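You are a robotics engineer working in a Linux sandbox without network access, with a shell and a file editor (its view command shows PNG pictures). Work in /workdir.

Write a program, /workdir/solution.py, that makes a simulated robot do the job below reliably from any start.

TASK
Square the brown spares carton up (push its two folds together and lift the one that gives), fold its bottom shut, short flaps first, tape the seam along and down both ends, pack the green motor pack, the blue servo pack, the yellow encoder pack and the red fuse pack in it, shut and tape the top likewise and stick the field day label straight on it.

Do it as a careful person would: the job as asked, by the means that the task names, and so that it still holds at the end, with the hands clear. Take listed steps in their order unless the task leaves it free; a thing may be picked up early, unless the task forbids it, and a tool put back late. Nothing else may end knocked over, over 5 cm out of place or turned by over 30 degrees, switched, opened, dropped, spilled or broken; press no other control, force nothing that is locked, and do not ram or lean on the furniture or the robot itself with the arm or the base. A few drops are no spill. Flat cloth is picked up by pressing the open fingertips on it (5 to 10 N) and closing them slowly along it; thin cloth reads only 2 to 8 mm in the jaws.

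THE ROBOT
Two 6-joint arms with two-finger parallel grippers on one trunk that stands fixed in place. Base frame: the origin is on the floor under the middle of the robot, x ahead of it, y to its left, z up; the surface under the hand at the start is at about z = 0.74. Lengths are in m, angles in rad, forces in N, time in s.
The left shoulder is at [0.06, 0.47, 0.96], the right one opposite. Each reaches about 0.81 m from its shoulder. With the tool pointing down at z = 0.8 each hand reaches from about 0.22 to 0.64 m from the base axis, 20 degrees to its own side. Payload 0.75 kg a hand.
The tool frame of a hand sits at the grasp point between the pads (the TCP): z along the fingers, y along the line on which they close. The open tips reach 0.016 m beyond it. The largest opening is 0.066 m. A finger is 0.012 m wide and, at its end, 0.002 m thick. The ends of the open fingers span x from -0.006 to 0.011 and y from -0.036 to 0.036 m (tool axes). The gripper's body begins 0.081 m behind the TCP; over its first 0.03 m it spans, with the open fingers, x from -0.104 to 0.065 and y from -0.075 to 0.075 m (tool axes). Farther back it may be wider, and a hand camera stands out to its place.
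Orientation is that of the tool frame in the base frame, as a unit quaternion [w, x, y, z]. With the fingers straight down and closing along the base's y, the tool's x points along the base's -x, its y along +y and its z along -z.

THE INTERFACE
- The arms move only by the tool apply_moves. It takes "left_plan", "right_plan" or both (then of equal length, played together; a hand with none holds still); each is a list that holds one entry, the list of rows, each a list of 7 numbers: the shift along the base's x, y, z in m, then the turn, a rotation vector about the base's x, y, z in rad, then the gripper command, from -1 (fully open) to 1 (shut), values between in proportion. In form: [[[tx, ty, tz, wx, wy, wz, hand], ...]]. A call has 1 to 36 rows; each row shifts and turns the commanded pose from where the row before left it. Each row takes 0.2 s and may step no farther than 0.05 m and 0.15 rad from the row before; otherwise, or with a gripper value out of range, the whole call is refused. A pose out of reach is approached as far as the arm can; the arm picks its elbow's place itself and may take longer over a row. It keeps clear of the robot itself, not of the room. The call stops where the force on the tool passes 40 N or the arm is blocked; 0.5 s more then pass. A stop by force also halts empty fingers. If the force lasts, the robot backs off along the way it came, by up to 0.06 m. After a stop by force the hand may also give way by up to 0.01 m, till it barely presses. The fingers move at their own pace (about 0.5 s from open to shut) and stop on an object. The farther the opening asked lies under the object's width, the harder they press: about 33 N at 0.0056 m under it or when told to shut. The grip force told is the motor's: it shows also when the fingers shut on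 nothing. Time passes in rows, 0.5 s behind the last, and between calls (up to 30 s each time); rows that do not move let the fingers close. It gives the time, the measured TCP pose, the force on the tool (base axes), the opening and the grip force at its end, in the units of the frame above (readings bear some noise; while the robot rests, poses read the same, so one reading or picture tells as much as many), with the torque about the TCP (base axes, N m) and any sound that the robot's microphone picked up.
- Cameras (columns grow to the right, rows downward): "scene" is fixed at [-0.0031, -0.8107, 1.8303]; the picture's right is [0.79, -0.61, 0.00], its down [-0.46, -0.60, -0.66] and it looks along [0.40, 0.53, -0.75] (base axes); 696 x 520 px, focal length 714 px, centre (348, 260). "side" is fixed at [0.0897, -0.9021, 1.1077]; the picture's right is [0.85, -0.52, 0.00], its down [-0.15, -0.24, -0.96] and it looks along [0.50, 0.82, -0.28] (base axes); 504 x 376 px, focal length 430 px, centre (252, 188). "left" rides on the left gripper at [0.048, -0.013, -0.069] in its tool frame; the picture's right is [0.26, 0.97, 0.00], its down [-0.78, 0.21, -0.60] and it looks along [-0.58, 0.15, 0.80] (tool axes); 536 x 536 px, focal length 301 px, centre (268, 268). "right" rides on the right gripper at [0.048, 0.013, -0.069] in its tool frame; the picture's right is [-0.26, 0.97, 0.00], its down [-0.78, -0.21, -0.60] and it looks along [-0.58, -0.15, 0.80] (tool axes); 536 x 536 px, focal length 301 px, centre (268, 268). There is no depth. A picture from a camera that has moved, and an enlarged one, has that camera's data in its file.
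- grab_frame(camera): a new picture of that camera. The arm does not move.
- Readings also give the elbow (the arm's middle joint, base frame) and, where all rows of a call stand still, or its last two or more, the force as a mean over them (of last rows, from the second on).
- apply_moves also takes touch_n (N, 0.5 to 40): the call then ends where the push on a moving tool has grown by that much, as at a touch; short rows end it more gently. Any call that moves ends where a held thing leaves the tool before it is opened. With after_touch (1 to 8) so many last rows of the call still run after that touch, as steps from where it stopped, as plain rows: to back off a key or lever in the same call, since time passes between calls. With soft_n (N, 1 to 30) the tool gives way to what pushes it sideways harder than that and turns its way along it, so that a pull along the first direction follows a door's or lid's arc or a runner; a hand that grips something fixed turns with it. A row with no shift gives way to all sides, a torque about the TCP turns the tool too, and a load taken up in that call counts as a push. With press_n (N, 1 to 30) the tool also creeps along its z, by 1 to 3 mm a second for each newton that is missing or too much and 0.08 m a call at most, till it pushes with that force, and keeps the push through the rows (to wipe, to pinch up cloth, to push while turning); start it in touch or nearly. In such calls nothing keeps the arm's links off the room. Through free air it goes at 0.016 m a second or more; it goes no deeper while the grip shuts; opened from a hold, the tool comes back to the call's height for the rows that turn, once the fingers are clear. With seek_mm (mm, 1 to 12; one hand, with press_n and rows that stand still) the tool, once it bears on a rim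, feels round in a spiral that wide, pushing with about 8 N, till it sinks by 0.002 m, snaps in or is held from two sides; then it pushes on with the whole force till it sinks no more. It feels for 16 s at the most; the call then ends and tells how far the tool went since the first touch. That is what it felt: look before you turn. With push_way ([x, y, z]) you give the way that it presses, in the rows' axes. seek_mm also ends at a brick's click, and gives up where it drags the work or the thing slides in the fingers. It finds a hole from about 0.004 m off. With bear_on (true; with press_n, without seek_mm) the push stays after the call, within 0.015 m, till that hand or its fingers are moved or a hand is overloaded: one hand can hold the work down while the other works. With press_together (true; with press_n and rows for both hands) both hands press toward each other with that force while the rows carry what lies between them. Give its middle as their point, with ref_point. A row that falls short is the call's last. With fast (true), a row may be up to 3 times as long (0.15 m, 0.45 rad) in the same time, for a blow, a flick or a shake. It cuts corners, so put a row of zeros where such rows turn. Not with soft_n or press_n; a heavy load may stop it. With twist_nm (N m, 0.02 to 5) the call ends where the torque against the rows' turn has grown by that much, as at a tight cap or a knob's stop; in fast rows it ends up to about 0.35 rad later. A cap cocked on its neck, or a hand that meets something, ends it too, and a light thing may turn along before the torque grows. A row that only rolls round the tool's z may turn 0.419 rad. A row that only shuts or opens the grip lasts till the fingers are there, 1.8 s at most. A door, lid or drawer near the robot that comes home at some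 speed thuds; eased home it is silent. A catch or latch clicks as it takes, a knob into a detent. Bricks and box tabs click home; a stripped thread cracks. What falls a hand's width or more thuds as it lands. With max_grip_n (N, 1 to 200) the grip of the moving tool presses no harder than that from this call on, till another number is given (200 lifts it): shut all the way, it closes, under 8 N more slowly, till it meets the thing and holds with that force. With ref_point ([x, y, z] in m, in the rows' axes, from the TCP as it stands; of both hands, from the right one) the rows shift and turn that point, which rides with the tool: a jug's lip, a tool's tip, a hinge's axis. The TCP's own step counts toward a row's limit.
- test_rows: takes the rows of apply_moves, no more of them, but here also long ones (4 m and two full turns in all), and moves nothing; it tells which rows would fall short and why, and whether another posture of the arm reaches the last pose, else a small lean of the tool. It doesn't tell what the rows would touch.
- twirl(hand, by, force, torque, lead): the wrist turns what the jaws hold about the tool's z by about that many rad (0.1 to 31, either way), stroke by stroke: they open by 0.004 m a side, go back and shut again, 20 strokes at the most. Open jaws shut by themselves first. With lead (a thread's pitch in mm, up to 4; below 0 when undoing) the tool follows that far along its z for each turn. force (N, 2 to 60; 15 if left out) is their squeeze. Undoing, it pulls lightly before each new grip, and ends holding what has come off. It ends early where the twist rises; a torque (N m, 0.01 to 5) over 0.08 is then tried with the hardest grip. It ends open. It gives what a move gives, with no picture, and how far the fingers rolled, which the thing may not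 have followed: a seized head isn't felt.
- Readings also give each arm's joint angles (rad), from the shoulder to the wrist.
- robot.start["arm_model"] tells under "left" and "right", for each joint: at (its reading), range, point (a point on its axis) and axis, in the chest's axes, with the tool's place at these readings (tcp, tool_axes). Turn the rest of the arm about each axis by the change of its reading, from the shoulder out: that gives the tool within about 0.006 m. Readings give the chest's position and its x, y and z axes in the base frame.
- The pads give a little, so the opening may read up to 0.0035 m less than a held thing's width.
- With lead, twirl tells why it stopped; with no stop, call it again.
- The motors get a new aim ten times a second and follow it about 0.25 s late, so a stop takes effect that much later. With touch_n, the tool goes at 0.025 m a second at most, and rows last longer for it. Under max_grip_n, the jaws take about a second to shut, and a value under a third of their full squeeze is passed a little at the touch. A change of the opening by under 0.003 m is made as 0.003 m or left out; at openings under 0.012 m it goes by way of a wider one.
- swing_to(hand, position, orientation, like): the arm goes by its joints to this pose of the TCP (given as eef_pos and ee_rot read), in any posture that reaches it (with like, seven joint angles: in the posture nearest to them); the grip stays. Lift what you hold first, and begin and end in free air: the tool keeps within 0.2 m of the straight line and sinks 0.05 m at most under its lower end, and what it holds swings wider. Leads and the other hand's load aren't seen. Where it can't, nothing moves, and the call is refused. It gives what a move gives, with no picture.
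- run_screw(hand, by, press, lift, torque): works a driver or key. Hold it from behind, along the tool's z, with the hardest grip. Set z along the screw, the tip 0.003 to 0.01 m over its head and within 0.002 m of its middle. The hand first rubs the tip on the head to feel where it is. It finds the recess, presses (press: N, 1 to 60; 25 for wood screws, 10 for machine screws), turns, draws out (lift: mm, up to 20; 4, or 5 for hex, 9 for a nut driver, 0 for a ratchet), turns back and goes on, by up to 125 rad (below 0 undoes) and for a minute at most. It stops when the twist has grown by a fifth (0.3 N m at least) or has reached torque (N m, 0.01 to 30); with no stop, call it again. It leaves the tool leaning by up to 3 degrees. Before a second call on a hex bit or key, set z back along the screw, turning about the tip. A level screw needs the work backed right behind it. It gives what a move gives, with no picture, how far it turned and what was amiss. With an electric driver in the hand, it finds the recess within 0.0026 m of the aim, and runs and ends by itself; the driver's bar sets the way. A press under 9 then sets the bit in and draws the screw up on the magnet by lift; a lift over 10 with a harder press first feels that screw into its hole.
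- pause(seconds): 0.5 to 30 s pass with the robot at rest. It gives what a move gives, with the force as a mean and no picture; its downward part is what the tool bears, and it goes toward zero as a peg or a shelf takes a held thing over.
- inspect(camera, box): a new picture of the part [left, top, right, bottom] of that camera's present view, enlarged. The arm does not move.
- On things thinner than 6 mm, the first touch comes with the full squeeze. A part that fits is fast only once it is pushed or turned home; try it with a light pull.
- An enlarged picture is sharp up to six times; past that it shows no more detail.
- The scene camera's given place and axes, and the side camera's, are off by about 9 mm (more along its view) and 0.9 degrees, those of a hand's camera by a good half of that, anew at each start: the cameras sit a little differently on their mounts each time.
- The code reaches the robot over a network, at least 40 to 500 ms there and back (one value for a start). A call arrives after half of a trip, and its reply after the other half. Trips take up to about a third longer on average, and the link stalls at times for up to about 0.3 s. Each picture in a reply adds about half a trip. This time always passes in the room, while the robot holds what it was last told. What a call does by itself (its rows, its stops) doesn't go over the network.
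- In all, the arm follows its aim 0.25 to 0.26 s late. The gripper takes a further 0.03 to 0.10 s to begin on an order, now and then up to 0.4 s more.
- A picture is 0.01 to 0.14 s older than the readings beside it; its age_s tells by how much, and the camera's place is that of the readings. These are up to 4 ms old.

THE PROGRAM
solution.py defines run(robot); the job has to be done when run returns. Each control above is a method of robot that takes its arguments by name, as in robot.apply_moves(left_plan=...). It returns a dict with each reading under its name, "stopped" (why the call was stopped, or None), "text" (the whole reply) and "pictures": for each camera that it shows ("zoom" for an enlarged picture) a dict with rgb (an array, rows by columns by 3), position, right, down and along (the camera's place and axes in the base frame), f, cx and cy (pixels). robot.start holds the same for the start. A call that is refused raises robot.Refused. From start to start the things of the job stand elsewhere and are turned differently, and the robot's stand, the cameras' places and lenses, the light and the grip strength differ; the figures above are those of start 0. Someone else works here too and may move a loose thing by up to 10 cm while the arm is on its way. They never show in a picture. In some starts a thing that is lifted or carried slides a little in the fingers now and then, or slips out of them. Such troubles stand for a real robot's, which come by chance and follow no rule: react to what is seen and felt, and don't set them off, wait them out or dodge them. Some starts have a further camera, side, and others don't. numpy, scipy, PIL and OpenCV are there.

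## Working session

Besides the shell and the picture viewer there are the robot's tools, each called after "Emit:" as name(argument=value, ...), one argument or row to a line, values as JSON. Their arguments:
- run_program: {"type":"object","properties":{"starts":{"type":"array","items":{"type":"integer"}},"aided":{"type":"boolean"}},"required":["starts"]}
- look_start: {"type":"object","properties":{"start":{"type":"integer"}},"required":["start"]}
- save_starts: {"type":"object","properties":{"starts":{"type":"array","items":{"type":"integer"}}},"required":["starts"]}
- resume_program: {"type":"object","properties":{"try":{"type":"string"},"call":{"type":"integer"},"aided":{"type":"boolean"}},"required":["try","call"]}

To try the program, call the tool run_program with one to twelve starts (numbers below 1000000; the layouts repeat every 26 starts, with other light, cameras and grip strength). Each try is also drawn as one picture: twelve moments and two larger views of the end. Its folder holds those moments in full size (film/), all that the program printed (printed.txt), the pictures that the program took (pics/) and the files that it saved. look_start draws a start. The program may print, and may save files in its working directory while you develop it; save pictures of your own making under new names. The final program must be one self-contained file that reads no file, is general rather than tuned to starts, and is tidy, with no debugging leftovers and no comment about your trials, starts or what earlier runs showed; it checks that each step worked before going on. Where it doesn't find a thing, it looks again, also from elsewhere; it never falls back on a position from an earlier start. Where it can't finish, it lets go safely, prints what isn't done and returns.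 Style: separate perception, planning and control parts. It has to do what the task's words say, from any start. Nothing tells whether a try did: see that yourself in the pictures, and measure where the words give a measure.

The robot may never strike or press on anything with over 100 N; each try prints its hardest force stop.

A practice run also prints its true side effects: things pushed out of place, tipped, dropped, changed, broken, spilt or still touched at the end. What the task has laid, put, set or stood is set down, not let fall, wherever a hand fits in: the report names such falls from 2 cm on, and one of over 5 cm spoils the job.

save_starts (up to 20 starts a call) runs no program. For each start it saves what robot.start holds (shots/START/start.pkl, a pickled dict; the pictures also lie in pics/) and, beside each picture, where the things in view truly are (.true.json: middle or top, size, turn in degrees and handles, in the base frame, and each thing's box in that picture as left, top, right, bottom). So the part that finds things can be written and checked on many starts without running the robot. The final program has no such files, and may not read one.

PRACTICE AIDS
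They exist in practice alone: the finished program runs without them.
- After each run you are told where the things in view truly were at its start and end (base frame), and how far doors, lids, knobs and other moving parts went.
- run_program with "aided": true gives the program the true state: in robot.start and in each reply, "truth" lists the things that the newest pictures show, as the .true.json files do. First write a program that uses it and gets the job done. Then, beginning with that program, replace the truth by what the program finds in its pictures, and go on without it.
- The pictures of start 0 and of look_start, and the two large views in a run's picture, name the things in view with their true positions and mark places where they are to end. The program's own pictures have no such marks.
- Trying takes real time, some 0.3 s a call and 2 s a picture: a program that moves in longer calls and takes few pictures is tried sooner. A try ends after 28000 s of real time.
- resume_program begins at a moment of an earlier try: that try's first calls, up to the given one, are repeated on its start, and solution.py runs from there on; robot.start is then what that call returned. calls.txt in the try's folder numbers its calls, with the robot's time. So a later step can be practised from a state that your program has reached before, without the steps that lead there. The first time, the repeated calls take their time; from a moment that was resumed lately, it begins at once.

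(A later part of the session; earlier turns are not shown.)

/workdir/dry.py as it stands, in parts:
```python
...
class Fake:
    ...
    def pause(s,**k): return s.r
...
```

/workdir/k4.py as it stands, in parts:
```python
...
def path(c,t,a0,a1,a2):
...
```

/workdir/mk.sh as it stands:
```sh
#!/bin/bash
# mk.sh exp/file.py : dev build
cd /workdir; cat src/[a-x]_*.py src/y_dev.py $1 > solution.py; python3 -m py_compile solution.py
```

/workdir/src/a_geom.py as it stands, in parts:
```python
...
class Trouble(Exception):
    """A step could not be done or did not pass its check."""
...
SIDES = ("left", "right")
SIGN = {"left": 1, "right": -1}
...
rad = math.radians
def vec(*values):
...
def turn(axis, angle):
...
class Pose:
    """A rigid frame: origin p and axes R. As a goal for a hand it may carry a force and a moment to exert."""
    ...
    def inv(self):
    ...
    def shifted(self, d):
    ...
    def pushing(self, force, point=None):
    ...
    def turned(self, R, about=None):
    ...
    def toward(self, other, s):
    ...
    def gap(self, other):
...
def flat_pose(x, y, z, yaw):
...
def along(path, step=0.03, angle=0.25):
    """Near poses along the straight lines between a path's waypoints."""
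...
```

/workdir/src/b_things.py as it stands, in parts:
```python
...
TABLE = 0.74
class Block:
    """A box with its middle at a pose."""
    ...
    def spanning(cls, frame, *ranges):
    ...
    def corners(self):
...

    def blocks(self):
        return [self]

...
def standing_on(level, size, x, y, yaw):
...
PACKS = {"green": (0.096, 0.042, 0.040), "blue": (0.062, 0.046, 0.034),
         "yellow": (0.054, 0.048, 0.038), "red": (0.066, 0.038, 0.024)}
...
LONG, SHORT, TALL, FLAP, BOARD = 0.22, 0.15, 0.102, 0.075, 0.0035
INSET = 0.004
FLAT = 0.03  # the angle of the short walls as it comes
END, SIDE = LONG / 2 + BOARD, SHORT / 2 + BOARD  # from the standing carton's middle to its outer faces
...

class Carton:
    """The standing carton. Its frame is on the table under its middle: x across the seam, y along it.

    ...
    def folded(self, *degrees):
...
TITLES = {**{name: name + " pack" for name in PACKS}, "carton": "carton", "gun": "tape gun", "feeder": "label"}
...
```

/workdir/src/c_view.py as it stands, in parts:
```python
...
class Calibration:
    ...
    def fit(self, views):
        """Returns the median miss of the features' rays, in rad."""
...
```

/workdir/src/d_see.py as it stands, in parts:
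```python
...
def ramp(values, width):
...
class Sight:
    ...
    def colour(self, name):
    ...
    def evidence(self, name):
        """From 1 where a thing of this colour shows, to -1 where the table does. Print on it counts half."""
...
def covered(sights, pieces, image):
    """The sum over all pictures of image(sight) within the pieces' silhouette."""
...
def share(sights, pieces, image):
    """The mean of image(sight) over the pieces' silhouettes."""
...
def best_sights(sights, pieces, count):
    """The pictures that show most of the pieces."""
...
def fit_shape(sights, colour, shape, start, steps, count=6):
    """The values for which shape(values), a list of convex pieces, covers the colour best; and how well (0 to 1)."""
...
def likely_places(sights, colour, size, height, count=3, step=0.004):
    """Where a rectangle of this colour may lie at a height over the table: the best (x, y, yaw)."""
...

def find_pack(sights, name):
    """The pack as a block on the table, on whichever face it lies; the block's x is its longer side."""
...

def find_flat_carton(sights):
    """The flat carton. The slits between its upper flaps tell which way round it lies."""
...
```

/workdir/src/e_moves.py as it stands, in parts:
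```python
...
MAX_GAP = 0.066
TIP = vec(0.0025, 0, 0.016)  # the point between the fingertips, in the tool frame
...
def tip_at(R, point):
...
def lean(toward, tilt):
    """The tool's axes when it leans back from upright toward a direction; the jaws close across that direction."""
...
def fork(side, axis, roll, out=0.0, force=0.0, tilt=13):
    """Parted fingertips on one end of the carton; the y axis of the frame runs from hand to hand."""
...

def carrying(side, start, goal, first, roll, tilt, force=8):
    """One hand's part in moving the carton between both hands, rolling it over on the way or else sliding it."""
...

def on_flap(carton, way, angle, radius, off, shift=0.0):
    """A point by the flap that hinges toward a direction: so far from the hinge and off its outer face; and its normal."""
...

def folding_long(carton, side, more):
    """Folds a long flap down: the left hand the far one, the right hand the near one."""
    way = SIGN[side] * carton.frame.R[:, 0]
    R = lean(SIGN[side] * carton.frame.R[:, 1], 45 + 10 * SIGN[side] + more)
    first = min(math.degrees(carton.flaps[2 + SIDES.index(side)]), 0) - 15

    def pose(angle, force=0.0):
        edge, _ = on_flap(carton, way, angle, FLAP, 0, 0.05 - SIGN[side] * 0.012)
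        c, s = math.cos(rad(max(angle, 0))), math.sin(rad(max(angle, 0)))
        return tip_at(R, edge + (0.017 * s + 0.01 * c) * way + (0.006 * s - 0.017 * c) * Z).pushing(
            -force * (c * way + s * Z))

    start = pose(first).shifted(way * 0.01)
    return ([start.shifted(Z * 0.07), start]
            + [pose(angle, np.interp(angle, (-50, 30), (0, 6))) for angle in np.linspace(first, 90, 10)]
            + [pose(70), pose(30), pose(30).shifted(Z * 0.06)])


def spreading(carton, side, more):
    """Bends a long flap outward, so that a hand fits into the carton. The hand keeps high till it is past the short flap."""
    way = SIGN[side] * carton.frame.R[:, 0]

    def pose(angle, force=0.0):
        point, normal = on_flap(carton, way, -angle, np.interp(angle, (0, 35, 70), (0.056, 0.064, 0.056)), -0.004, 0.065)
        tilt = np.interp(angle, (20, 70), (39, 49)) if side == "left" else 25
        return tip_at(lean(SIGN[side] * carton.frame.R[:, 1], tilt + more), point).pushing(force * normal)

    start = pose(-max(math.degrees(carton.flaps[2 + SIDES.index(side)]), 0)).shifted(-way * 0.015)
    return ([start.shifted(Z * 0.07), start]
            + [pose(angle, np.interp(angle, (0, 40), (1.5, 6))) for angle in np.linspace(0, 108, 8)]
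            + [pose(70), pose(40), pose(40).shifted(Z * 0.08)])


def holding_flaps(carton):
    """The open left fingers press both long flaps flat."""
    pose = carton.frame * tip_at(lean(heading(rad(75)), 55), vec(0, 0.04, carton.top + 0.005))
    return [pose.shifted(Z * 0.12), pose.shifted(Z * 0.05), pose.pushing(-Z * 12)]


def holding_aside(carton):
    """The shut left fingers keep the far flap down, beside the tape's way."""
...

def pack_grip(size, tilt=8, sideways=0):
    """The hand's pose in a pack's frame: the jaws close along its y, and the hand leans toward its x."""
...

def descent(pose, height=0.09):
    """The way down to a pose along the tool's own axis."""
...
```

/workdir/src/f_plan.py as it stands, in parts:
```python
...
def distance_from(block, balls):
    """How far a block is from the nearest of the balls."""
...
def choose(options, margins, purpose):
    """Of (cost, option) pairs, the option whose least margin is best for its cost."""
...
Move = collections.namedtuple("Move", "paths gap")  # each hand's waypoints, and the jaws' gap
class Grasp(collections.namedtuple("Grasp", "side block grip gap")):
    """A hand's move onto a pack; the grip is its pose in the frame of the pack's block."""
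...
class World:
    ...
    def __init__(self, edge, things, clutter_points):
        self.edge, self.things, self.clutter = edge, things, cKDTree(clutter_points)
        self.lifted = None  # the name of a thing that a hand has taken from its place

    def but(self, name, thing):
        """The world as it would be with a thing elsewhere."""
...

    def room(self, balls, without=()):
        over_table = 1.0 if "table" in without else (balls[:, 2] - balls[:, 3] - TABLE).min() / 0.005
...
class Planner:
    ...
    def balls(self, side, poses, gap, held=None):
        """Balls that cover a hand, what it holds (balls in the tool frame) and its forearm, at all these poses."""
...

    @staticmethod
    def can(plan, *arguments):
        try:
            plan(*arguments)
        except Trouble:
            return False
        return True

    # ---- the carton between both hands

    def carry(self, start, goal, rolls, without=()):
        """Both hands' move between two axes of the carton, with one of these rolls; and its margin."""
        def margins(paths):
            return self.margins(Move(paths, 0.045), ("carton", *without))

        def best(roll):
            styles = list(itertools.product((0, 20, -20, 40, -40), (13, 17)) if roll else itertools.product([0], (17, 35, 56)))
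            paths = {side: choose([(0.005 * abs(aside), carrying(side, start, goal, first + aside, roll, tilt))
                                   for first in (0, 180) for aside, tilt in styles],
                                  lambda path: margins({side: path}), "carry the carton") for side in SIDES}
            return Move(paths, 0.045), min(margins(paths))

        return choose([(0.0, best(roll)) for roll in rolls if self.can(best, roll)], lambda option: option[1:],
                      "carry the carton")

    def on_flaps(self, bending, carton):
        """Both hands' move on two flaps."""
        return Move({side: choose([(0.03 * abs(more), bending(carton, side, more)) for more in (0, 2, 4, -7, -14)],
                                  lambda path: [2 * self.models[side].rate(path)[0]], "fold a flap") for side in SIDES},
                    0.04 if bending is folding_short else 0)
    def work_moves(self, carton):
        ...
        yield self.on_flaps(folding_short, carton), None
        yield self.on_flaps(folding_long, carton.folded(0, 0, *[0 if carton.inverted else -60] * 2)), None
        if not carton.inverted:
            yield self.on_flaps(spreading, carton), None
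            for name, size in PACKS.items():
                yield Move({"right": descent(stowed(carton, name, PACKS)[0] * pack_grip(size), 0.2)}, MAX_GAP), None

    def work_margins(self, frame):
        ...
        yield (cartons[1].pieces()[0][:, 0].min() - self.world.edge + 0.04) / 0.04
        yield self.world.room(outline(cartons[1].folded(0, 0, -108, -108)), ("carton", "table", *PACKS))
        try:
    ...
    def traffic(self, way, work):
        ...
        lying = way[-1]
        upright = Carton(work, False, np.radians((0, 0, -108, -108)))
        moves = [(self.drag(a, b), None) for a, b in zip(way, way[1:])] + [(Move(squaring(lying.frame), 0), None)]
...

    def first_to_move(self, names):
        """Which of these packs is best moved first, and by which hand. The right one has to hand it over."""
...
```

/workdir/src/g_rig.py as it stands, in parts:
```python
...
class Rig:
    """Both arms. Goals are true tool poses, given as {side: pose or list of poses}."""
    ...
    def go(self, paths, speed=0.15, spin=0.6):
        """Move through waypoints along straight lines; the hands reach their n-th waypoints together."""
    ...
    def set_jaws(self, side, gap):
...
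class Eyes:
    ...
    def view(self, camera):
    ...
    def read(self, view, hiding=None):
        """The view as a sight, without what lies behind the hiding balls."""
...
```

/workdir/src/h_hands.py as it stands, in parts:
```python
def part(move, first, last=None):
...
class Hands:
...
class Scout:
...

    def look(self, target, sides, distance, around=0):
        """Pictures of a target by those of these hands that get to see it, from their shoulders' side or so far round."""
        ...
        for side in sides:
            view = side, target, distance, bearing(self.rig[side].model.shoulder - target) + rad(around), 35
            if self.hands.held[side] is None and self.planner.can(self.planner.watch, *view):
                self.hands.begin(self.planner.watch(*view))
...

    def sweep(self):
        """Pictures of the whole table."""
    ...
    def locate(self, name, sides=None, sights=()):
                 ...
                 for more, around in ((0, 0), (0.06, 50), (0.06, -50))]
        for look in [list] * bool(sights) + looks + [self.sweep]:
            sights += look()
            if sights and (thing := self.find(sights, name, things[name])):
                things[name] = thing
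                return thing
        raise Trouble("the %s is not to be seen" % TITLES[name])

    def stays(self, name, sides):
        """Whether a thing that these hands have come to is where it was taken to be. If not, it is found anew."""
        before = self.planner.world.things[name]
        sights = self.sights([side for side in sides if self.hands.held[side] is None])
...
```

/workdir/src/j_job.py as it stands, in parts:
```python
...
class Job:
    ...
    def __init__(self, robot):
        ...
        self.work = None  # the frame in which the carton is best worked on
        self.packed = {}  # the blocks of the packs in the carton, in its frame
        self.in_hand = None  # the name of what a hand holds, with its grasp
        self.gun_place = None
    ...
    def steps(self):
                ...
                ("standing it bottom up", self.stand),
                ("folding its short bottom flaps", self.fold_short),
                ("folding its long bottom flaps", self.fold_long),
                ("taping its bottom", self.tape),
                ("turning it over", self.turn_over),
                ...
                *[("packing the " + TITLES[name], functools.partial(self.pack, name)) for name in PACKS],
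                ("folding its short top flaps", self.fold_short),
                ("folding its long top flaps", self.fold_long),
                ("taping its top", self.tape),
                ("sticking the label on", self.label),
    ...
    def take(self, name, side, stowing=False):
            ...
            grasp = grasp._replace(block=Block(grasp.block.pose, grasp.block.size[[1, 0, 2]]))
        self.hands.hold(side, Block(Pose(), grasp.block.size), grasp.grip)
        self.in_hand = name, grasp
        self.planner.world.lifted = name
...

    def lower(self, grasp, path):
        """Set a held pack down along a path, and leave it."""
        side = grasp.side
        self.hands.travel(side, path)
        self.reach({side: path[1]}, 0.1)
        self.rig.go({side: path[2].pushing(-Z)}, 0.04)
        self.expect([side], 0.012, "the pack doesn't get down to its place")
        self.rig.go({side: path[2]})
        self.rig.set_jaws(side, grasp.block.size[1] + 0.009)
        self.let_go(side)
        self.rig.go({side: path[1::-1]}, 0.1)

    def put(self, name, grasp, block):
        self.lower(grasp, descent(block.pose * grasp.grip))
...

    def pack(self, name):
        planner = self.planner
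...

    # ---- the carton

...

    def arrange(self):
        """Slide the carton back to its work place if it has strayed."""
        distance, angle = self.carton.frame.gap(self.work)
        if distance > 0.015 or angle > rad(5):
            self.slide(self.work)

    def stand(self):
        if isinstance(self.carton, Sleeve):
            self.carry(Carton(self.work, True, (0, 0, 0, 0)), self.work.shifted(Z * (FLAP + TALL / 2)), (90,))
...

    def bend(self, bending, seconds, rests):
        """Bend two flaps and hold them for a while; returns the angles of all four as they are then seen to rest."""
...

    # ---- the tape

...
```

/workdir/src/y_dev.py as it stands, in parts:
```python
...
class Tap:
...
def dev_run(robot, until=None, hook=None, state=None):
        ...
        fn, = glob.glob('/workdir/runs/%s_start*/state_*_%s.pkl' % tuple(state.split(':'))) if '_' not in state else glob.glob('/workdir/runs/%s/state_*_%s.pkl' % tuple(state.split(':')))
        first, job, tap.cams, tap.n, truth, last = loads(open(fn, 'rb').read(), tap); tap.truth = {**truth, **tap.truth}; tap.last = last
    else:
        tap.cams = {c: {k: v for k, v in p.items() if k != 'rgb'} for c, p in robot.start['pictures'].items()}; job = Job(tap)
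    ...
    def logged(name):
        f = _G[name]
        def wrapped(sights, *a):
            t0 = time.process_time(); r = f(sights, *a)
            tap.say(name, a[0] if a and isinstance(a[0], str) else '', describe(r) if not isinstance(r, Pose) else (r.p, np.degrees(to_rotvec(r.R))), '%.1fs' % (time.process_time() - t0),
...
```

```bash
cd /workdir; cat > /tmp/ed.py <<'E'
from sub import *
# ---- moves
cut('src/e_moves.py','def carrying(','def on_flap(','''def carrying(side, start, goal, first, roll, tilt, over, force):
    """One hand's part in moving the carton between both hands, rolling it over on the way or else sliding it."""
    def pose(axis, done, out=0.0, push=0.0, up=0.0):
        return fork(side, axis.shifted(Z * up), first + done * roll, out, push, tilt)

    ends = [Pose((*end.p[:2], TABLE + 0.16), end.R) if roll else end for end in (start, goal)]
    return ([pose(start, 0, 0.04, up=over), pose(start, 0, 0.022, up=0.01), pose(start, 0, 0.003), pose(start, 0, 0, force)]
            + [pose(ends[0].toward(ends[1], k), k, 0, force) for k in np.linspace(0, 1, 9)]
            + [pose(goal, 1, 0, force, -0.002), pose(goal, 1, 0.022, up=0.01), pose(goal, 1, 0.04, up=over)])


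''')
cut('src/e_moves.py','def folding_long(','def holding_flaps(','''def folding_long(carton, side, more):
    """Folds a long flap down: the left hand the far one, the right hand the near one.

    The leaning fingers cross, so that they meet the flaps' edges right opposite each other and don't turn the carton.
    """
    way = SIGN[side] * carton.frame.R[:, 0]
    R = lean(SIGN[side] * carton.frame.R[:, 1], 45 + 10 * SIGN[side] + more)
    first = min(math.degrees(carton.flaps[2 + SIDES.index(side)]), 0) - 8

    def pose(angle, force=0.0):
        edge, _ = on_flap(carton, way, angle, FLAP, 0, 0.05 - SIGN[side] * CROSS)
        c, s = math.cos(rad(max(angle, 0))), math.sin(rad(max(angle, 0)))
        return tip_at(R, edge + (0.017 * s + 0.01 * c) * way + (0.006 * s - 0.017 * c) * Z).pushing(
            -force * (c * way + s * Z))

    start = pose(first).shifted(way * 0.014)
    return ([start.shifted(Z * 0.07), start]
            + [pose(angle, np.interp(angle - first, (0, 45), (1, 6))) for angle in np.linspace(first, 90, 10)]
            + [pose(70), pose(30), pose(30).shifted(Z * 0.06)])


CROSS = 0.018


def spread_angle(carton):
    """How far the long flaps are bent outward: for a hand to fit between them, and at the top to reach into the carton."""
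    return 45 if carton.inverted else 85


def spreading(carton, side, more):
    """Bends a long flap outward. The hand keeps high till it is past the short flap."""
    way, widest = SIGN[side] * carton.frame.R[:, 0], spread_angle(carton)

    def pose(angle, force=0.0):
        point, normal = on_flap(carton, way, -angle, np.interp(angle, (0, 35, 70), (0.056, 0.064, 0.056)), -0.004, 0.065)
        tilt = np.interp(angle, (20, 70), (39, 49)) if side == "left" else 25
        return tip_at(lean(SIGN[side] * carton.frame.R[:, 1], tilt + more), point).pushing(force * normal)

    start, end = pose(-max(math.degrees(carton.flaps[2 + SIDES.index(side)]), 0)).shifted(-way * 0.015), pose(widest / 2 - 15)
    return ([start.shifted(Z * 0.07), start]
            + [pose(angle, np.interp(angle, (0, 40), (1.5, 6))) for angle in np.linspace(0, widest, 6)]
            + [pose(0.7 * widest), end, end.shifted(Z * 0.08)])


''')
cut('src/e_moves.py','def pack_grip(','def descent(','''def pack_grip(size, tilt=8):
    """The hand's pose in a pack's frame: the jaws close along its y, and the hand leans toward its x."""
    return tip_at(lean(X, tilt), Z * (size[2] / 2 - 0.016))


# The packs go in two stacks in the middle of the carton, where the short flaps pass them. For each: how far its middle
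# is from the seam, and how far it may be off along the seam.
LAYOUT = {"green": (0.029, 0.005), "blue": (0.031, 0.014), "yellow": (0.033, 0.01), "red": (0.036, 0.014)}


def stowed(carton, name, sizes):
    """A pack's frame as the hand lets go of it in the carton, and the block of the room that it then has to lie in.

    It goes on the lower stack. On the floor it lies along the seam and goes in tilted, for the hand to clear the wall;
    on top it lies across.
    """
    levels = {1: FLOOR, -1: FLOOR}
    for other in itertools.takewhile(name.__ne__, PACKS):
        levels[min(levels, key=levels.get)] += sizes[other][2]
    half, size, (across, play) = min(levels, key=levels.get), sizes[name], LAYOUT[name]
    on_top = levels[half] > FLOOR
    lying = carton.frame * flat_pose(half * across, 0, levels[half] + size[2] / 2, rad(180 if on_top else -90))
    tilt = 0.0 if on_top else rad(10)
    return (lying.turned(turn(carton.frame.R[:, 1], -half * tilt)).shifted(Z * tilt * size[1] / 2),
            Block(lying, size + 2 * (vec(0.011, play, 0.006) if on_top else vec(play, 0.011, 0.006))))


''')
# ---- things
sub('src/b_things.py','INSET = 0.004\n','INSET, FLOOR = 0.004, 2 * BOARD\n')
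sub('src/b_things.py','''    def blocks(self):
        parts = [Block.spanning(self.frame, (-SIDE, SIDE), (-END, END), (0, self.hinge))]''','''    def holds(self, block):
        return self.blocks()[0].distance(block.pose.p) < 0

    def blocks(self):
        """Its body, and its upper flaps."""
        parts = [Block.spanning(self.frame, (-SIDE, SIDE), (-END, END), (0, self.hinge))]''')
# ---- finders
cut('src/d_see.py','def find_pack(','def find_flat_carton(','''def find_pack(sights, name, levels=(TABLE,)):
    """The pack as a block that lies at one of these levels, on whichever face; the block's x is its longer side."""
    a, b, c = PACKS[name]
    found = []
    for level in levels:
        for place in likely_places(sights, name, (a, b), level - TABLE + c / 2, 5):
            near = best_sights(sights, [standing_on(level, (a, b, c), *place).corners()], 5)
            fits = []
            for (size, favour), spun in itertools.product((((a, b, c), 1.0), ((a, c, b), 0.92), ((b, c, a), 0.9)), range(4)):
                values, _ = fit_shape(near, name, lambda v: [standing_on(level, size, *v).corners()],
                                      place + Z * spun * math.pi / 4, (0.006, 0.006, 0.15))
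                block = standing_on(level, size, *values)
                fits.append((favour * covered(near, [block.corners()], lambda s: s.evidence(name)), block))
            amount, block = max(fits, key=lambda fit: fit[0])
            quality = share(near, [block.corners()], lambda s: s.evidence(name))
            printed = share(near, [block.corners()], lambda s: s.view.clear * ramp(0.3 - s.saturation, 0.1)
                            * ramp(s.light - 0.6, 0.2) * (1 - s.colour("mat")))
            if quality > 0.3 and printed > 0.1:
                found.append((amount if len(levels) > 1 else quality, block))
    return max(found, key=lambda fit: fit[0])[1] if found else None


''')
# ---- planner
sub('src/f_plan.py','''        self.lifted = None  # the name of a thing that a hand has taken from its place
''','''        self.lifted = None  # the name of a thing that a hand has taken from its place
        self.packed = {}  # the blocks of the packs that are done with, in the carton's frame
''')
sub('src/f_plan.py','''    def room(self, balls, without=()):''','''    def room_inside(self, balls):
        """The margin for reaching into the open carton. The fingers may brush its walls."""
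        carton = self.things["carton"]
        body, *flaps = carton.blocks()
        shaft = Block(body.pose, body.size + (0.016, 0.016, 1))
        low = balls[balls[:, 2] < TABLE + carton.hinge]
        packs = [Block(carton.frame * block.pose, block.size) for block in self.packed.values()]
        return min([float(np.min(-shaft.distance(low[:, :3]) - low[:, 3], initial=1))]
                   + [distance_from(block, balls) + 0.012 for block in flaps]
                   + [distance_from(block, balls) + 0.003 for block in packs]) / 0.015

    def room(self, balls, without=()):''')
cut('src/f_plan.py','    def carry(self, start, goal, rolls','    def on_flaps(','''    def carry(self, start, goal, rolls, without=()):
        """Both hands' move between two axes of the carton, with one of these rolls; and its margin."""
        def margins(paths):
            return self.margins(Move(paths, 0.045), ("carton", *without))

        def best(roll):
            styles = list(itertools.product((0, 20, -20, 40, -40), (13, 17), [0.17]) if roll else
                          itertools.product([0], (17, 35, 56), (0.17, 0.09)))
            force = 14 if self.world.packed else 8
            paths = {side: choose([(0.005 * abs(aside) - over + 0.17,
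                                    carrying(side, start, goal, first + aside, roll, tilt, over, force))
                                   for first in (0, 180) for aside, tilt, over in styles],
                                  lambda path: margins({side: path}), "carry the carton") for side in SIDES}
            return Move(paths, 0.045), min(margins(paths))

        return choose([(0.0, best(roll)) for roll in rolls if self.can(best, roll)], lambda option: option[1:],
                      "carry the carton")

''')
sub('src/f_plan.py','''        yield self.on_flaps(folding_long, carton.folded(0, 0, *[0 if carton.inverted else -60] * 2)), None
        if not carton.inverted:
            yield self.on_flaps(spreading, carton), None
''','''        yield self.on_flaps(spreading, carton), None
        yield self.on_flaps(folding_long, carton.folded(0, 0, *[-STAY * spread_angle(carton)] * 2)), None
        if not carton.inverted:
''')
sub('src/f_plan.py','cartons[1].folded(0, 0, -108, -108)','cartons[1].folded(0, 0, -90, -90)')
sub('src/f_plan.py','np.radians((0, 0, -108, -108))','np.radians((0, 0, -90, -90))')
sub('src/b_things.py','FLAT = 0.03 ','STAY = 0.6  # the part of a bend that stays in a crease\nFLAT = 0.03 ')
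cut('src/f_plan.py','    @staticmethod\n    def grasps(','    def first_to_move(','''    @staticmethod
    def grasps(side, block, stowing=False, straight=False):
        """A hand's ways to take a pack, with their costs. The jaws set the pack square to themselves."""
        slants = [(0, 0)] + [(9, 0), (-9, 0), (17, 0), (-17, 0), (0, 14), (0, -14)] * (not straight)
        for tilt, (sideways, askew), spun, play in itertools.product(
                (8, 0, 16) + (24, 32, 40) * (not stowing), slants, map(block.spun, range(4)), (0.026, 0.018, 0.011)):
            width, grip = spun.size[1] + 0.006 * bool(askew), pack_grip(spun.size, tilt)
            if width < 0.056 and not (stowing and spun.size[1] > spun.size[0]):
                gripped = spun.pose * Pose().turned(turn(Z, rad(askew)) @ turn(X, rad(sideways)), grip(TIP))
                yield (0.012 * abs(tilt - 8) + 0.03 * abs(sideways) + 0.02 * abs(askew)
                       + 20 * (0.026 - play + width - min(block.size[:2])),
                       Grasp(side, Block(gripped, spun.size), grip, min(width + play, MAX_GAP)))

    def grasp(self, name, side, block, stowing=False):
        """The best grasp of a pack: on the table, or in the carton to put it right."""
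        carton = self.world.things["carton"]
        inside = isinstance(carton, Carton) and carton.holds(block)

        def margins(grasp):
            yield from self.margins(grasp, (name,) + ("carton",) * inside)
            if inside:
                yield self.world.room_inside(self.balls(side, along(grasp.paths[side]), grasp.gap))

        return choose(self.grasps(side, block, stowing, stowing and not inside), margins, "take the %s pack" % name)

''')
# ---- scout
sub('src/h_hands.py','''    def look(self, target, sides, distance, around=0):''','''    def look(self, target, sides, distance, around=0, slant=35):''')
sub('src/h_hands.py','''+ rad(around), 35
''','''+ rad(around), slant
''')
sub('src/h_hands.py','''    def sweep(self):''','''    def look_inside(self, name):
        """Find the open carton anew from right above, and a pack if it is in there."""
        world = self.planner.world
        sights = [sight for around in (70, -20)
                  for sight in self.look(world.things["carton"].frame(Z * 0.05), ["right"], 0.29, around, 12)]
        carton = self.locate("carton", sights=sights)
        tops = [block.corners()[:, 2].max() for block in world.packed.values()]
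        block = find_pack(sights, name, TABLE + vec(FLOOR, *tops))
        return block if block and carton.holds(block) else None

    def sweep(self):''')
cut('src/h_hands.py','''        for look in [list] * bool(sights) + looks''','''        raise Trouble("the %s is not to be seen"''','''        for look in [list] * bool(sights) + looks + [self.sweep]:
            sights += look()
            thing = sights and self.find(sights, name, things[name])
            if name in PACKS and isinstance(things["carton"], Carton):
                if things["carton"].holds(thing) if thing else look is looks[0]:
                    thing = self.look_inside(name)
            if thing:
                things[name] = thing
                return thing
''')
# ---- job
sub('src/j_job.py','''        self.packed = {}  # the blocks of the packs in the carton, in its frame
''','')
sub('src/j_job.py','''                ("folding its short bottom flaps", self.fold_short),
                ("folding its long bottom flaps", self.fold_long),
''','''                ("folding its bottom shut", self.fold),
''')
sub('src/j_job.py','''                ("folding its short top flaps", self.fold_short),
                ("folding its long top flaps", self.fold_long),
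''','''                ("folding its top shut", self.fold),
''')
sub('src/j_job.py','''        self.hands.hold(side, Block(Pose(), grasp.block.size), grasp.grip)
''','''        beyond = grasp.block.pose.inv()(self.rig[side].pose.p) - grasp.grip.p
        grasp = grasp._replace(grip=grasp.grip.shifted(X * beyond))
        self.hands.hold(side, Block(Pose(), grasp.block.size), grasp.grip)
''')
cut('src/j_job.py','    def lower(','    def put(','''    def lower(self, grasp, path):
        """Set a held pack down along a path, and leave it. It touches down early if it has slid in the jaws."""
        side = grasp.side
        self.hands.travel(side, path)
        self.reach({side: path[1]}, 0.1)
        self.rig.go({side: path[2].pushing(-Z)}, 0.04)
        self.expect([side], 0.024, "the pack doesn't get down to its place")
        self.rig.go({side: path[2].shifted(Z * max(self.rig[side].pose.p[2] - path[2].p[2] - 0.004, 0))})
        self.rig.set_jaws(side, grasp.block.size[1] + 0.009)
        self.let_go(side)
        self.rig.go({side: path[1::-1]}, 0.1)

''')
cut('src/j_job.py','    def pack(self, name):','    # ---- the carton','''    def stow(self, name, shift):
        """Put a pack in its place in the carton, aiming so far off along the seam; returns the sizes of all in there."""
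        def plan():
            release = stowed(self.carton, name, sizes)[0].shifted(shift * self.carton.frame.R[:, 1])
            return Move({"right": descent(release * grasp.grip, 0.16)}, 0)

        planner = self.planner
        if not planner.can(planner.grasp, name, "right", self.things[name], True):
            self.hand_over(name, "left")
        grasp = self.take(name, "right", True)
        sizes = {other: block.size for other, block in {**planner.world.packed, name: grasp.block}.items()}
        self.lower(grasp, self.approach("carton", plan).paths["right"])
        self.things[name] = Block(stowed(self.carton, name, sizes)[1].pose, sizes[name])
        return sizes

    def pack(self, name):
        """Stow a pack, and do it again till it lies where the short flaps will pass it."""
        shift = 0.0
        for _ in range(3):
            sizes = self.stow(name, shift)
            block = self.things[name] = self.scout.look_inside(name) or self.scout.locate(name)
            lying = Block(self.carton.frame.inv() * block.pose, block.size)
            if stowed(self.carton, name, sizes)[1].distance(block.corners()).max() < 0:
                del self.things[name]
                self.planner.world.packed[name] = lying
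                return
            shift -= 0.6 * float(np.clip(lying.pose.p[1], -0.01, 0.01))
        raise Trouble("the %s doesn't lie in its place" % TITLES[name])

''')
cut('src/j_job.py','    def arrange(self):','    def stand(self):','''    def arrange(self):
        """Slide the carton back to its work place if it has strayed."""
        for slack in (1, 1.5, 2):
            distance, angle = self.carton.frame.gap(self.work)
            if distance > 0.015 * slack or angle > rad(5 * slack):
                self.slide(self.work)

''')
cut('src/j_job.py','    def bend(self','    # ---- the tape','''    def bend(self, bending, seconds, tolerance, flaps, rest):
        """Bend two flaps, giving up where they jam, and hold them for a while; returns their angles as they then rest."""
        self.arrange()
        move = self.approach("carton", lambda: self.planner.on_flaps(bending, self.carton))
        self.reach(part(move, 1, 2))
        last = len(move.paths["left"]) - 3
        for k in range(2, last, 2):
            self.rig.go(part(move, k, min(k + 2, last)), 0.045)
            self.expect(SIDES, tolerance, "a flap jams")
        self.rig.pause(seconds)
        self.rig.go(part(move, last), 0.08)
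        angles = np.degrees(self.carton.flaps)
        angles[flaps] = rest
        self.things["carton"] = self.carton.folded(*angles)
        return np.degrees(self.scout.locate("carton").flaps[flaps])

    def spread(self):
        rest = -STAY * spread_angle(self.carton)
        if np.degrees(self.scout.locate("carton").flaps[LONG_FLAPS]).max() > 0.6 * rest:
            if self.bend(spreading, 3, 0.03, LONG_FLAPS, rest).max() > 0.5 * rest:
                raise Trouble("a long flap doesn't stay out")

    def fold(self):
        self.spread()
        if self.bend(folding_short, 10, 0.018, SHORT_FLAPS, 90).min() < 60:
            raise Trouble("a short flap doesn't stay down")
        if self.bend(folding_long, 8, 0.025, LONG_FLAPS, 48).min() < 28:
            raise Trouble("a long flap doesn't stay down")

''')
sub('src/b_things.py','''class Carton:
''','''SHORT_FLAPS, LONG_FLAPS = slice(0, 2), slice(2, 4)


class Carton:
''')
E
PYTHONPATH=. python3 /tmp/ed.py; cat dry.sh; cat dry.py 2>/dev/null | head -90
```

```text
cd /workdir; export OMP_NUM_THREADS=1 OPENBLAS_NUM_THREADS=1; python3 dry2.py ${1:-0 2 3 5 8 9} > /tmp/a.txt 2>&1 & python3 dry2.py ${2:-11 12 13 17 20 24} > /tmp/b.txt 2>&1; wait; cat /tmp/a.txt /tmp/b.txt | cut -c1-260
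"""dry.py START|RUNDIR:CALL : runs solution.py against a kinematics-only stand-in."""
import sys,os,pickle,json,glob,runpy,io,contextlib,traceback
import numpy as np
from scipy.spatial.transform import Rotation
G=runpy.run_path('/workdir/solution.py')
class Fake:
    class Refused(Exception): pass
    def __init__(s,arg):
        if ':' in arg:
            d,n=arg.split(':'); d=glob.glob('/workdir/runs/%s*'%d)[0]; st=int(d.split('start')[1].split('_')[0])%26
            s.start=pickle.load(open('/workdir/shots/%d/start.pkl'%st,'rb')); T={}
            for l in open(d+'/recs.jsonl'):
                r=json.loads(l)
                if r['n']>int(n): break
                s.start.update(r['read'])
                for t in r['truth'] or []: T[t['name']]=t
        else:
            st=int(arg); s.start=pickle.load(open('/workdir/shots/%d/start.pkl'%st,'rb')); T={}
            for f in glob.glob('/workdir/shots/%d/pics/*.true.json'%st):
                for t in json.load(open(f))['things']: T[t['name']]=t
        s.start['truth']=list(T.values()); s.start['dry']=True; s.r=dict(s.start)
        s.m={h:G['ArmModel'](s.start['arm_model'][h],np.array(s.start['chest position'])) for h in ('left','right')}
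    def _set(s,h,P,q):
        x,y,z,w=Rotation.from_matrix(P.R).as_quat(); s.r[h+'_eef_pos']=list(P.p); s.r[h+'_ee_rot']=[w,x,y,z]
        s.r[h+'_joint angles']=list(np.insert(q,2,0))
    def apply_moves(s,**k):
        s.r=dict(s.r)
        for h in s.m:
            if h+'_plan' not in k: continue
            w,x,y,z=s.r[h+'_ee_rot']; P=G['Pose'](s.r[h+'_eef_pos'],Rotation.from_quat([x,y,z,w]).as_matrix())
            q=np.delete(s.r[h+'_joint angles'],2)
            for row in k[h+'_plan'][0]:
                assert np.linalg.norm(row[:3])<=0.05 and np.linalg.norm(row[3:6])<=0.15,row
                P=G['Pose'](P.p+row[:3],G['from_rotvec'](row[3:6])@P.R); q2=s.m[h].follow([P],q)[0]
                if np.abs(q2-q).max()>0.5: print('!! jump',h,q.round(2),q2.round(2),file=sys.stderr)
                q=q2; s.r[h+'_finger_gap']=(1-row[6])*0.033
            s._set(h,P,q)
        s.r['time_s']+=0.5+0.2*len(next(v for a,v in k.items() if a.endswith('_plan'))[0])
        return s.r
    def swing_to(s,hand,position,orientation,like=None):
        s.r=dict(s.r); w,x,y,z=orientation; s._set(hand,G['Pose'](position,Rotation.from_quat([x,y,z,w]).as_matrix()),np.delete(like,2)); return s.r
    def pause(s,**k): return s.r
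    def grab_frame(s,camera): return {'pictures':{camera:s.start['pictures'][camera]},'stopped':None}
    def inspect(s,camera,box): return {'pictures':{'zoom':s.start['pictures'][camera]},'stopped':None}
os.makedirs('/tmp/dry',exist_ok=True); os.chdir('/tmp/dry')
f=Fake(sys.argv[1]); buf=io.StringIO()
try:
    with contextlib.redirect_stdout(buf if len(sys.argv)<3 else sys.stdout): G['run'](f)
    print('dry ok, t=%.0f'%f.r['time_s'])
except Exception:
    print(buf.getvalue()[-400:]); print(''.join(l for l in traceback.format_exc().splitlines(True) if not l.strip().startswith(('~','^')))[-1200:])Traceback (most recent call last):
  File "/tmp/ed.py", line 3, in <module>
    cut('src/e_moves.py','def carrying(','def on_flap(','''def carrying(side, start, goal, first, roll, tilt, over, force):
    ~~~^^^^^^^^^^^^^^^^^^^^^^^^^^^^^^^^^^^^^^^^^^^^^^^^^^^^^^^^^^^^^^^^^^^^^^^^^^^^^^^^^^^^^^^^^^^^^^^^^^^^^^^^^^^^^^^^^^^^
        """One hand's part in moving the carton between both hands, rolling it over on the way or else sliding it."""
        ^^^^^^^^^^^^^^^^^^^^^^^^^^^^^^^^^^^^^^^^^^^^^^^^^^^^^^^^^^^^^^^^^^^^^^^^^^^^^^^^^^^^^^^^^^^^^^^^^^^^^^^^^^^^^
    ...<8 lines>...
    
    
    ''')
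    ^^^^
  File "/workdir/sub.py", line 5, in cut
    fn='/workdir/src/'+[f for f in __import__('os').listdir('/workdir/src') if f.startswith(fn+'_')][0]
                       ~~~~~~~~~~~~~~~~~~~~~~~~~~~~~~~~~~~~~~~~~~~~~~~~~~~~~~~~~~~~~~~~~~~~~~~~~~~~~^^^
IndexError: list index out of range
```

```bash
cd /workdir; cp -r src src_085; sed -i -E "s#'src/([a-z])_[a-z]+\.py'#'\1'#" /tmp/ed.py; PYTHONPATH=. python3 /tmp/ed.py; cat dry2.py
```

```text
exec(open('lib.py').read())
import sys,time
stat={}
def callers(): return [f.name for f in traceback.extract_stack()[:-2]]
def play(self,paths):
    tr={s:self[s].track(p) for s,p in paths.items()}
    n=max(len(t) for t in tr.values()); stat['t']+=0.2*n+0.7
    for k in range(0,n,2):
        B=[J.planner.balls(s,[self[s].model.chain(tr[s][min(k,len(tr[s])-1)] if s in tr else self[s].q)[0]],self[s].gap,J.hands.held[s]) for s in SIDES]
        d=apart(*B)
        if d<stat['apart'][0]: stat['apart']=(round(d,3),[c for c in callers() if c not in('go','swing')][-2:])
    for s,p in paths.items():
        a=self[s]; dq=np.abs(np.diff(np.vstack([a.q,tr[s]]),axis=0)).max()
        if dq>stat['dq'][0]: stat['dq']=(round(dq,2),[c for c in callers() if c not in('go','swing')][-2:])
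        a.read=tr[s][-1]-a.offsets; a.aim=p[-1]; g=(1-a.jaws)*MAX_GAP/2; c=callers()
        if c[-1]=='set_jaws': a.gap=g+(0.007 if c[-2]=='take' else 0.017 if c[-2]=='take_gun' else 0)
def jump(self,side,q):
    a=self[side]; a.read=q-a.offsets; a.aim=a.pose; stat['t']+=4; stat['jumps'].append(side[0]+('!' if J.hands.held[side] is not None else ''))
def pause(self,s): stat['t']+=s
Rig.play,Rig.jump,Rig.pause=play,jump,pause
def sights_(self,c): stat['pics']+=len(c); return [1]*len(c)
Scout.sights=sights_; Job.sight_gun=lambda s:None; tape_shown=lambda *a:True; Scout.find=staticmethod(lambda s,n,g=None:copy.copy(g)); shown_in_place=lambda *a:True
def survey_(self):
    self.planner.world=(lambda e,t,c:World(e,t,c[c[:,2]<TABLE+0.28]))(*pickle.load(open('cal/w%d.pkl'%st,'rb')))
    for s in SIDES: jump(self.rig,s,self.rig[s].model.rate(surveying(s,self.rig[s].model.shoulder)[-1:],self.rig[s].q)[1])
Scout.survey=survey_
for st in ([int(a) for a in sys.argv[1:]] or SV):
    stat=dict(t=0,pics=0,apart=(1,),dq=(0,),jumps=[]); J=Job(NS(start=start(st),Refused=KeyboardInterrupt)); t=time.time(); r='ok'
    for w,step in J.steps():
        try: step()
        except Trouble as e:
            r='%s: %s %s'%(w,e,[f.name for f in traceback.extract_tb(e.__traceback__)][1:]); tb=e.__traceback__
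            while tb:
                if tb.tb_frame.f_code.co_name=='route' and 'floor' in tb.tb_frame.f_locals:
                    L=tb.tb_frame.f_locals; r+=' needed %.3f here %.3f goal %.3f'%(L['floor'],L['clearance'](L['here'],L['here']),L['clearance'](L['goal'],L['goal']))
                    b=J.planner.balls(L['side'],[L['model'].chain(np.array(L[k]))[0] for k in ('here','goal')],L['gap'],L['held']); print('apart',apart(b,L['others']),np.array([L[k] for k in ('here','goal')]),[L['model'].chain(np.array(L[k]))[0].p for k in ('here','goal')], 'other',J.rig[OTHER[L['side']]].aim.p)
                tb=tb.tb_next
            break
    stat['t']=round(stat['t']); stat['jumps']=''.join(stat['jumps']); print(st,r,*stat.values(),'cpu%.0f'%(time.time()-t),flush=True)
```

```bash
cd /workdir; python3 - <<'E'
s=open('dry2.py').read()
s=s.replace("def survey_(self):","""seen=set()
def find_pack(s,n,levels):
    b=J.things[n]; first=(st,n) not in seen; seen.add((st,n))
    return Block(b.pose.shifted(J.carton.frame.R[:,1]*(-0.016 if first and os.environ.get('OFF') else 0)),b.size)
def survey_(self):""")
open('dry2.py','w').write(s)
s=open('src/y_dev.py').read()
s=s.replace("tap.truth = {**truth, **tap.truth}; tap.last = last","tap.truth = {**truth, **tap.truth}; tap.last = last\n        if not hasattr(job.planner.world, 'packed'): job.planner.world.packed = job.packed; first = first - (first > 4) - (first > 13)")
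s=s.replace("def wrapped(sights, *a):","def wrapped(sights, *a):\n            if 'pack' in name: tap.say('levels', a[1:])  if a[1:] else None")
open('src/y_dev.py','w').write(s)
E
OFF=1 bash dry.sh
```

```text
Traceback (most recent call last):
  File "/workdir/dry2.py", line 34, in <module>
    try: step()
         ~~~~^^
  File "<string>", line 199, in make_room
  File "<string>", line 151, in park
  File "<string>", line 421, in in_the_way
  File "<string>", line 284, in can
  File "<string>", line 383, in grasp
  File "<string>", line 45, in choose
  File "<string>", line 379, in margins
TypeError: can't multiply sequence by non-int of type 'numpy.bool'
Traceback (most recent call last):
  File "/workdir/dry2.py", line 34, in <module>
    try: step()
         ~~~~^^
  File "<string>", line 199, in make_room
  File "<string>", line 151, in park
  File "<string>", line 421, in in_the_way
  File "<string>", line 284, in can
  File "<string>", line 383, in grasp
  File "<string>", line 45, in choose
  File "<string>", line 379, in margins
TypeError: can't multiply sequence by non-int of type 'numpy.bool'
```

```bash
cd /workdir; sed -i 's/return self.blocks()\[0\].distance(block.pose.p) < 0/return bool(self.blocks()[0].distance(block.pose.p) < 0)/' src/b_things.py; OFF=1 bash dry.sh
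```

```text
0 packing the blue pack: there is no room or no reach to take the blue pack ['pack', 'stow', 'hand_over', 'take', 'approach', '<lambda>', 'grasp', 'choose'] 630 80 (0.002, ['fold', 'bend']) (np.float64(0.25), ['tape', 'run_tape']) lrllll cpu19
2 packing the blue pack: there is no room or no reach to take the blue pack ['pack', 'stow', 'hand_over', 'take', 'approach', '<lambda>', 'grasp', 'choose'] 617 78 (0.002, ['fold', 'bend']) (np.float64(0.26), ['run_tape', 'reach']) lrllll cpu15
3 packing the blue pack: there is no room or no reach to take the blue pack ['pack', 'stow', 'hand_over', 'take', 'approach', '<lambda>', 'grasp', 'choose'] 661 91 (0.003, ['fold', 'bend']) (np.float64(0.27), ['tape', 'run_tape']) lrllll cpu33
5 packing the blue pack: there is no room or no reach to take the blue pack ['pack', 'stow', 'hand_over', 'take', 'approach', '<lambda>', 'grasp', 'choose'] 648 82 (0.002, ['fold', 'bend']) (np.float64(0.27), ['tape', 'run_tape']) lrllll cpu18
8 packing the blue pack: there is no room or no reach to take the blue pack ['pack', 'stow', 'hand_over', 'take', 'approach', '<lambda>', 'grasp', 'choose'] 686 96 (0.002, ['fold', 'bend']) (np.float64(0.27), ['tape', 'run_tape']) lrllll cpu81
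9 packing the blue pack: there is no room or no reach to take the blue pack ['pack', 'stow', 'hand_over', 'take', 'approach', '<lambda>', 'grasp', 'choose'] 668 87 (0.003, ['fold', 'bend']) (np.float64(0.27), ['tape', 'run_tape']) lrllll cpu23
11 packing the blue pack: there is no room or no reach to take the blue pack ['pack', 'stow', 'hand_over', 'take', 'approach', '<lambda>', 'grasp', 'choose'] 589 76 (0.003, ['fold', 'bend']) (np.float64(0.33), ['tape', 'run_tape']) lrllll cpu43
12 packing the blue pack: there is no room or no reach to take the blue pack ['pack', 'stow', 'hand_over', 'take', 'approach', '<lambda>', 'grasp', 'choose'] 632 76 (0.002, ['fold', 'bend']) (np.float64(0.27), ['tape', 'run_tape']) lrllll cpu21
13 packing the blue pack: there is no room or no reach to take the blue pack ['pack', 'stow', 'hand_over', 'take', 'approach', '<lambda>', 'grasp', 'choose'] 720 96 (0.002, ['fold', 'bend']) (np.float64(0.25), ['tape', 'run_tape']) lrllll cpu33
17 packing the blue pack: there is no room or no reach to take the blue pack ['pack', 'stow', 'hand_over', 'take', 'approach', '<lambda>', 'grasp', 'choose'] 642 88 (0.002, ['fold', 'bend']) (np.float64(0.27), ['tape', 'run_tape']) lrllll cpu27
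20 packing the blue pack: there is no room or no reach to take the blue pack ['pack', 'stow', 'hand_over', 'take', 'approach', '<lambda>', 'grasp', 'choose'] 610 78 (0.002, ['fold', 'bend']) (np.float64(0.27), ['tape', 'run_tape']) lrllll cpu20
24 packing the blue pack: there is no room or no reach to take the blue pack ['pack', 'stow', 'hand_over', 'take', 'approach', '<lambda>', 'grasp', 'choose'] 697 94 (0.002, ['fold', 'bend']) (np.float64(0.26), ['take_gun', 'reach']) lrllll cpu55
```

```bash
cd /workdir; sed -i 's/distance_from(block, balls) + 0.003 for block in packs/distance_from(block, balls) + 0.009 for block in packs/' src/f_plan.py; OFF=1 bash dry.sh "0 2 3" "11 12 20"
```

```text
0 ok 1102 135 (-0.01, ['fold', 'bend']) (np.float64(0.25), ['tape', 'run_tape']) lrllllll cpu25
2 ok 1117 138 (-0.009, ['fold', 'bend']) (np.float64(0.26), ['run_tape', 'reach']) lrllllll cpu44
3 ok 1150 151 (-0.009, ['fold', 'bend']) (np.float64(0.27), ['tape', 'run_tape']) lrllll cpu58
11 ok 1034 131 (-0.009, ['fold', 'bend']) (np.float64(0.33), ['tape', 'run_tape']) lrllllll cpu53
12 ok 1087 131 (-0.01, ['fold', 'bend']) (np.float64(0.27), ['tape', 'run_tape']) lrllll cpu27
20 ok 1070 133 (-0.009, ['fold', 'bend']) (np.float64(0.27), ['tape', 'run_tape']) lrllllll cpu24
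```

```bash
cd /workdir; cat > /tmp/ed.py <<'E'
from sub import *
sub('e','(0.017 * s + 0.01 * c) * way + (0.006 * s - 0.017 * c) * Z','(0.021 * s + 0.01 * c) * way + (0.006 * s - 0.021 * c) * Z')
E
PYTHONPATH=. python3 /tmp/ed.py; cat > exp/q4.py <<'E'
def hook(job,tap):
    p=Rig.pause
    def pause(self,s):
        p(self,s); snap(tap,'hold','scene',job.carton.frame((0,0,0.15)),0.5); tap.say('held',true_carton(tap))
    Rig.pause=pause
    try: job.fold()
    except Trouble as e: print(e); snap(tap,'fail','scene',job.carton.frame((0,0,0.15)),0.5)
    return True
def run(robot):
    dev_run(robot, hook=hook, state='085_start0:188')
E
./mk.sh exp/q4.py
```

```text
(no output)
```

Emit:
resume_program(
  try="085_start0",
  call=188,
  aided=true,
)

```text
start 0: the program ran to its end; ended at 326 s after 27 calls; force stops 0; side effects: none; picture: runs/087_start0/film.png
truly, at the start (base frame, m): green motor pack middle [0.368, -0.038, 0.76], turned -35.0 degrees; brown spares carton inside top [0.482, -0.208, 0.818], turned -84.0 degrees; blue servo pack middle [0.516, -0.033, 0.757], turned 90.0 degrees; yellow encoder pack middle [0.45, 0.188, 0.759], turned 167.0 degrees; red fuse pack middle [0.363, 0.071, 0.752], turned -14.0 degrees; field day label middle [0.581, 0.077, 0.815], turned -91.0 degrees; brown spares carton back bottom flap middle [0.455, -0.362, 0.751], turned to 0.0 degrees (shut 90.0, open 0.0); brown spares carton right bottom flap middle [0.463, -0.397, 0.744], turned to -0.0 degrees (shut 90.0, open 0.0); brown spares carton back wall middle [0.543, -0.352, 0.751], turned to 178.0 degrees (shut 90.0, open 0.0); brown spares carton right wall middle [0.547, -0.387, 0.744], turned to 2.0 degrees (shut 90.0, open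 0.0); brown spares carton front bottom flap middle [0.438, -0.213, 0.742], turned to 0.0 degrees (shut 90.0, open 0.0); brown spares carton left bottom flap middle [0.438, -0.178, 0.748], turned to 0.0 degrees (shut 90.0, open 0.0); label feeder middle [0.617, 0.076, 0.777], turned -91.0 degrees; brown spares carton back top flap middle [0.631, -0.342, 0.751], turned to 0.0 degrees (shut 90.0, open 0.0); brown spares carton right top flap middle [0.631, -0.378, 0.744], turned to -0.0 degrees (shut 90.0, open 0.0); brown spares carton left wall middle [0.522, -0.168, 0.748], turned to 2.0 degrees (shut 90.0, open 0.0)
truly, at the end (base frame, m): brown spares carton middle [0.295, -0.213, 0.866], turned -73.0 degrees; green motor pack middle [0.421, 0.301, 0.76], turned -25.0 degrees; brown spares carton inside top [0.368, -0.191, 0.911], turned -73.0 degrees; blue servo pack middle [0.343, 0.42, 0.757], turned 170.0 degrees; yellow encoder pack middle [0.45, 0.188, 0.759], turned 167.0 degrees; red fuse pack middle [0.461, 0.404, 0.752], turned 170.0 degrees; field day label middle [0.581, 0.077, 0.815], turned -91.0 degrees; brown spares carton left bottom flap middle [0.333, -0.077, 0.951], turned to 0.0 degrees (shut 90.0, open 0.0); brown spares carton front bottom flap middle [0.284, -0.217, 0.953], turned to -18.2 degrees (shut 90.0, open 0.0); brown spares carton right bottom flap middle [0.399, -0.291, 0.951], turned to -0.0 degrees (shut 90.0, open 0.0); brown spares carton left wall middle [0.333, -0.077, 0.866], turned to 95.1 degrees (shut 90.0, open 0.0); brown spares carton back bottom flap middle [0.455, -0.149, 0.95], turned to -30.0 degrees (shut 90.0, open 0.0); brown spares carton right wall middle [0.4, -0.291, 0.866], turned to 95.1 degrees (shut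 90.0, open 0.0); brown spares carton back wall middle [0.437, -0.155, 0.866], turned to 84.9 degrees (shut 90.0, open 0.0); brown spares carton left top flap middle [0.333, -0.077, 0.782], turned to 0.0 degrees (shut 90.0, open 0.0); brown spares carton front top flap middle [0.296, -0.213, 0.778], turned to 1.5 degrees (shut 90.0, open 0.0)
truly, parts that move: brown spares carton back bottom flap turns from 90 (shut) to 0 (open) degrees: 0 at the start, -57.5 to 0 on the way, -30 at the end; brown spares carton right bottom flap turns from 90 (shut) to 0 (open) degrees: -0 at the start, -0 to -0 on the way, -0 at the end; brown spares carton back wall turns from 90 (shut) to 0 (open) degrees: 178 at the start, 45 to 178 on the way, 84.9 at the end; brown spares carton right wall turns from 90 (shut) to 0 (open) degrees: 2 at the start, 2 to 135 on the way, 95.1 at the end; brown spares carton front bottom flap turns from 90 (shut) to 0 (open) degrees: 0 at the start, -37.1 to 0.2 on the way, -18.2 at the end; brown spares carton left bottom flap turns from 90 (shut) to 0 (open) degrees: 0 at the start, 0 to 0 on the way, 0 at the end; brown spares carton back top flap turns from 90 (shut) to 0 (open) degrees: 0 at the start, -0.7 to 0.7 on the way, -0.7 at the end; brown spares carton right top flap turns from 90 (shut) to 0 (open) degrees: -0 at the start, -0 to -0 on the way, -0 at the end
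a long flap doesn't stay out
```

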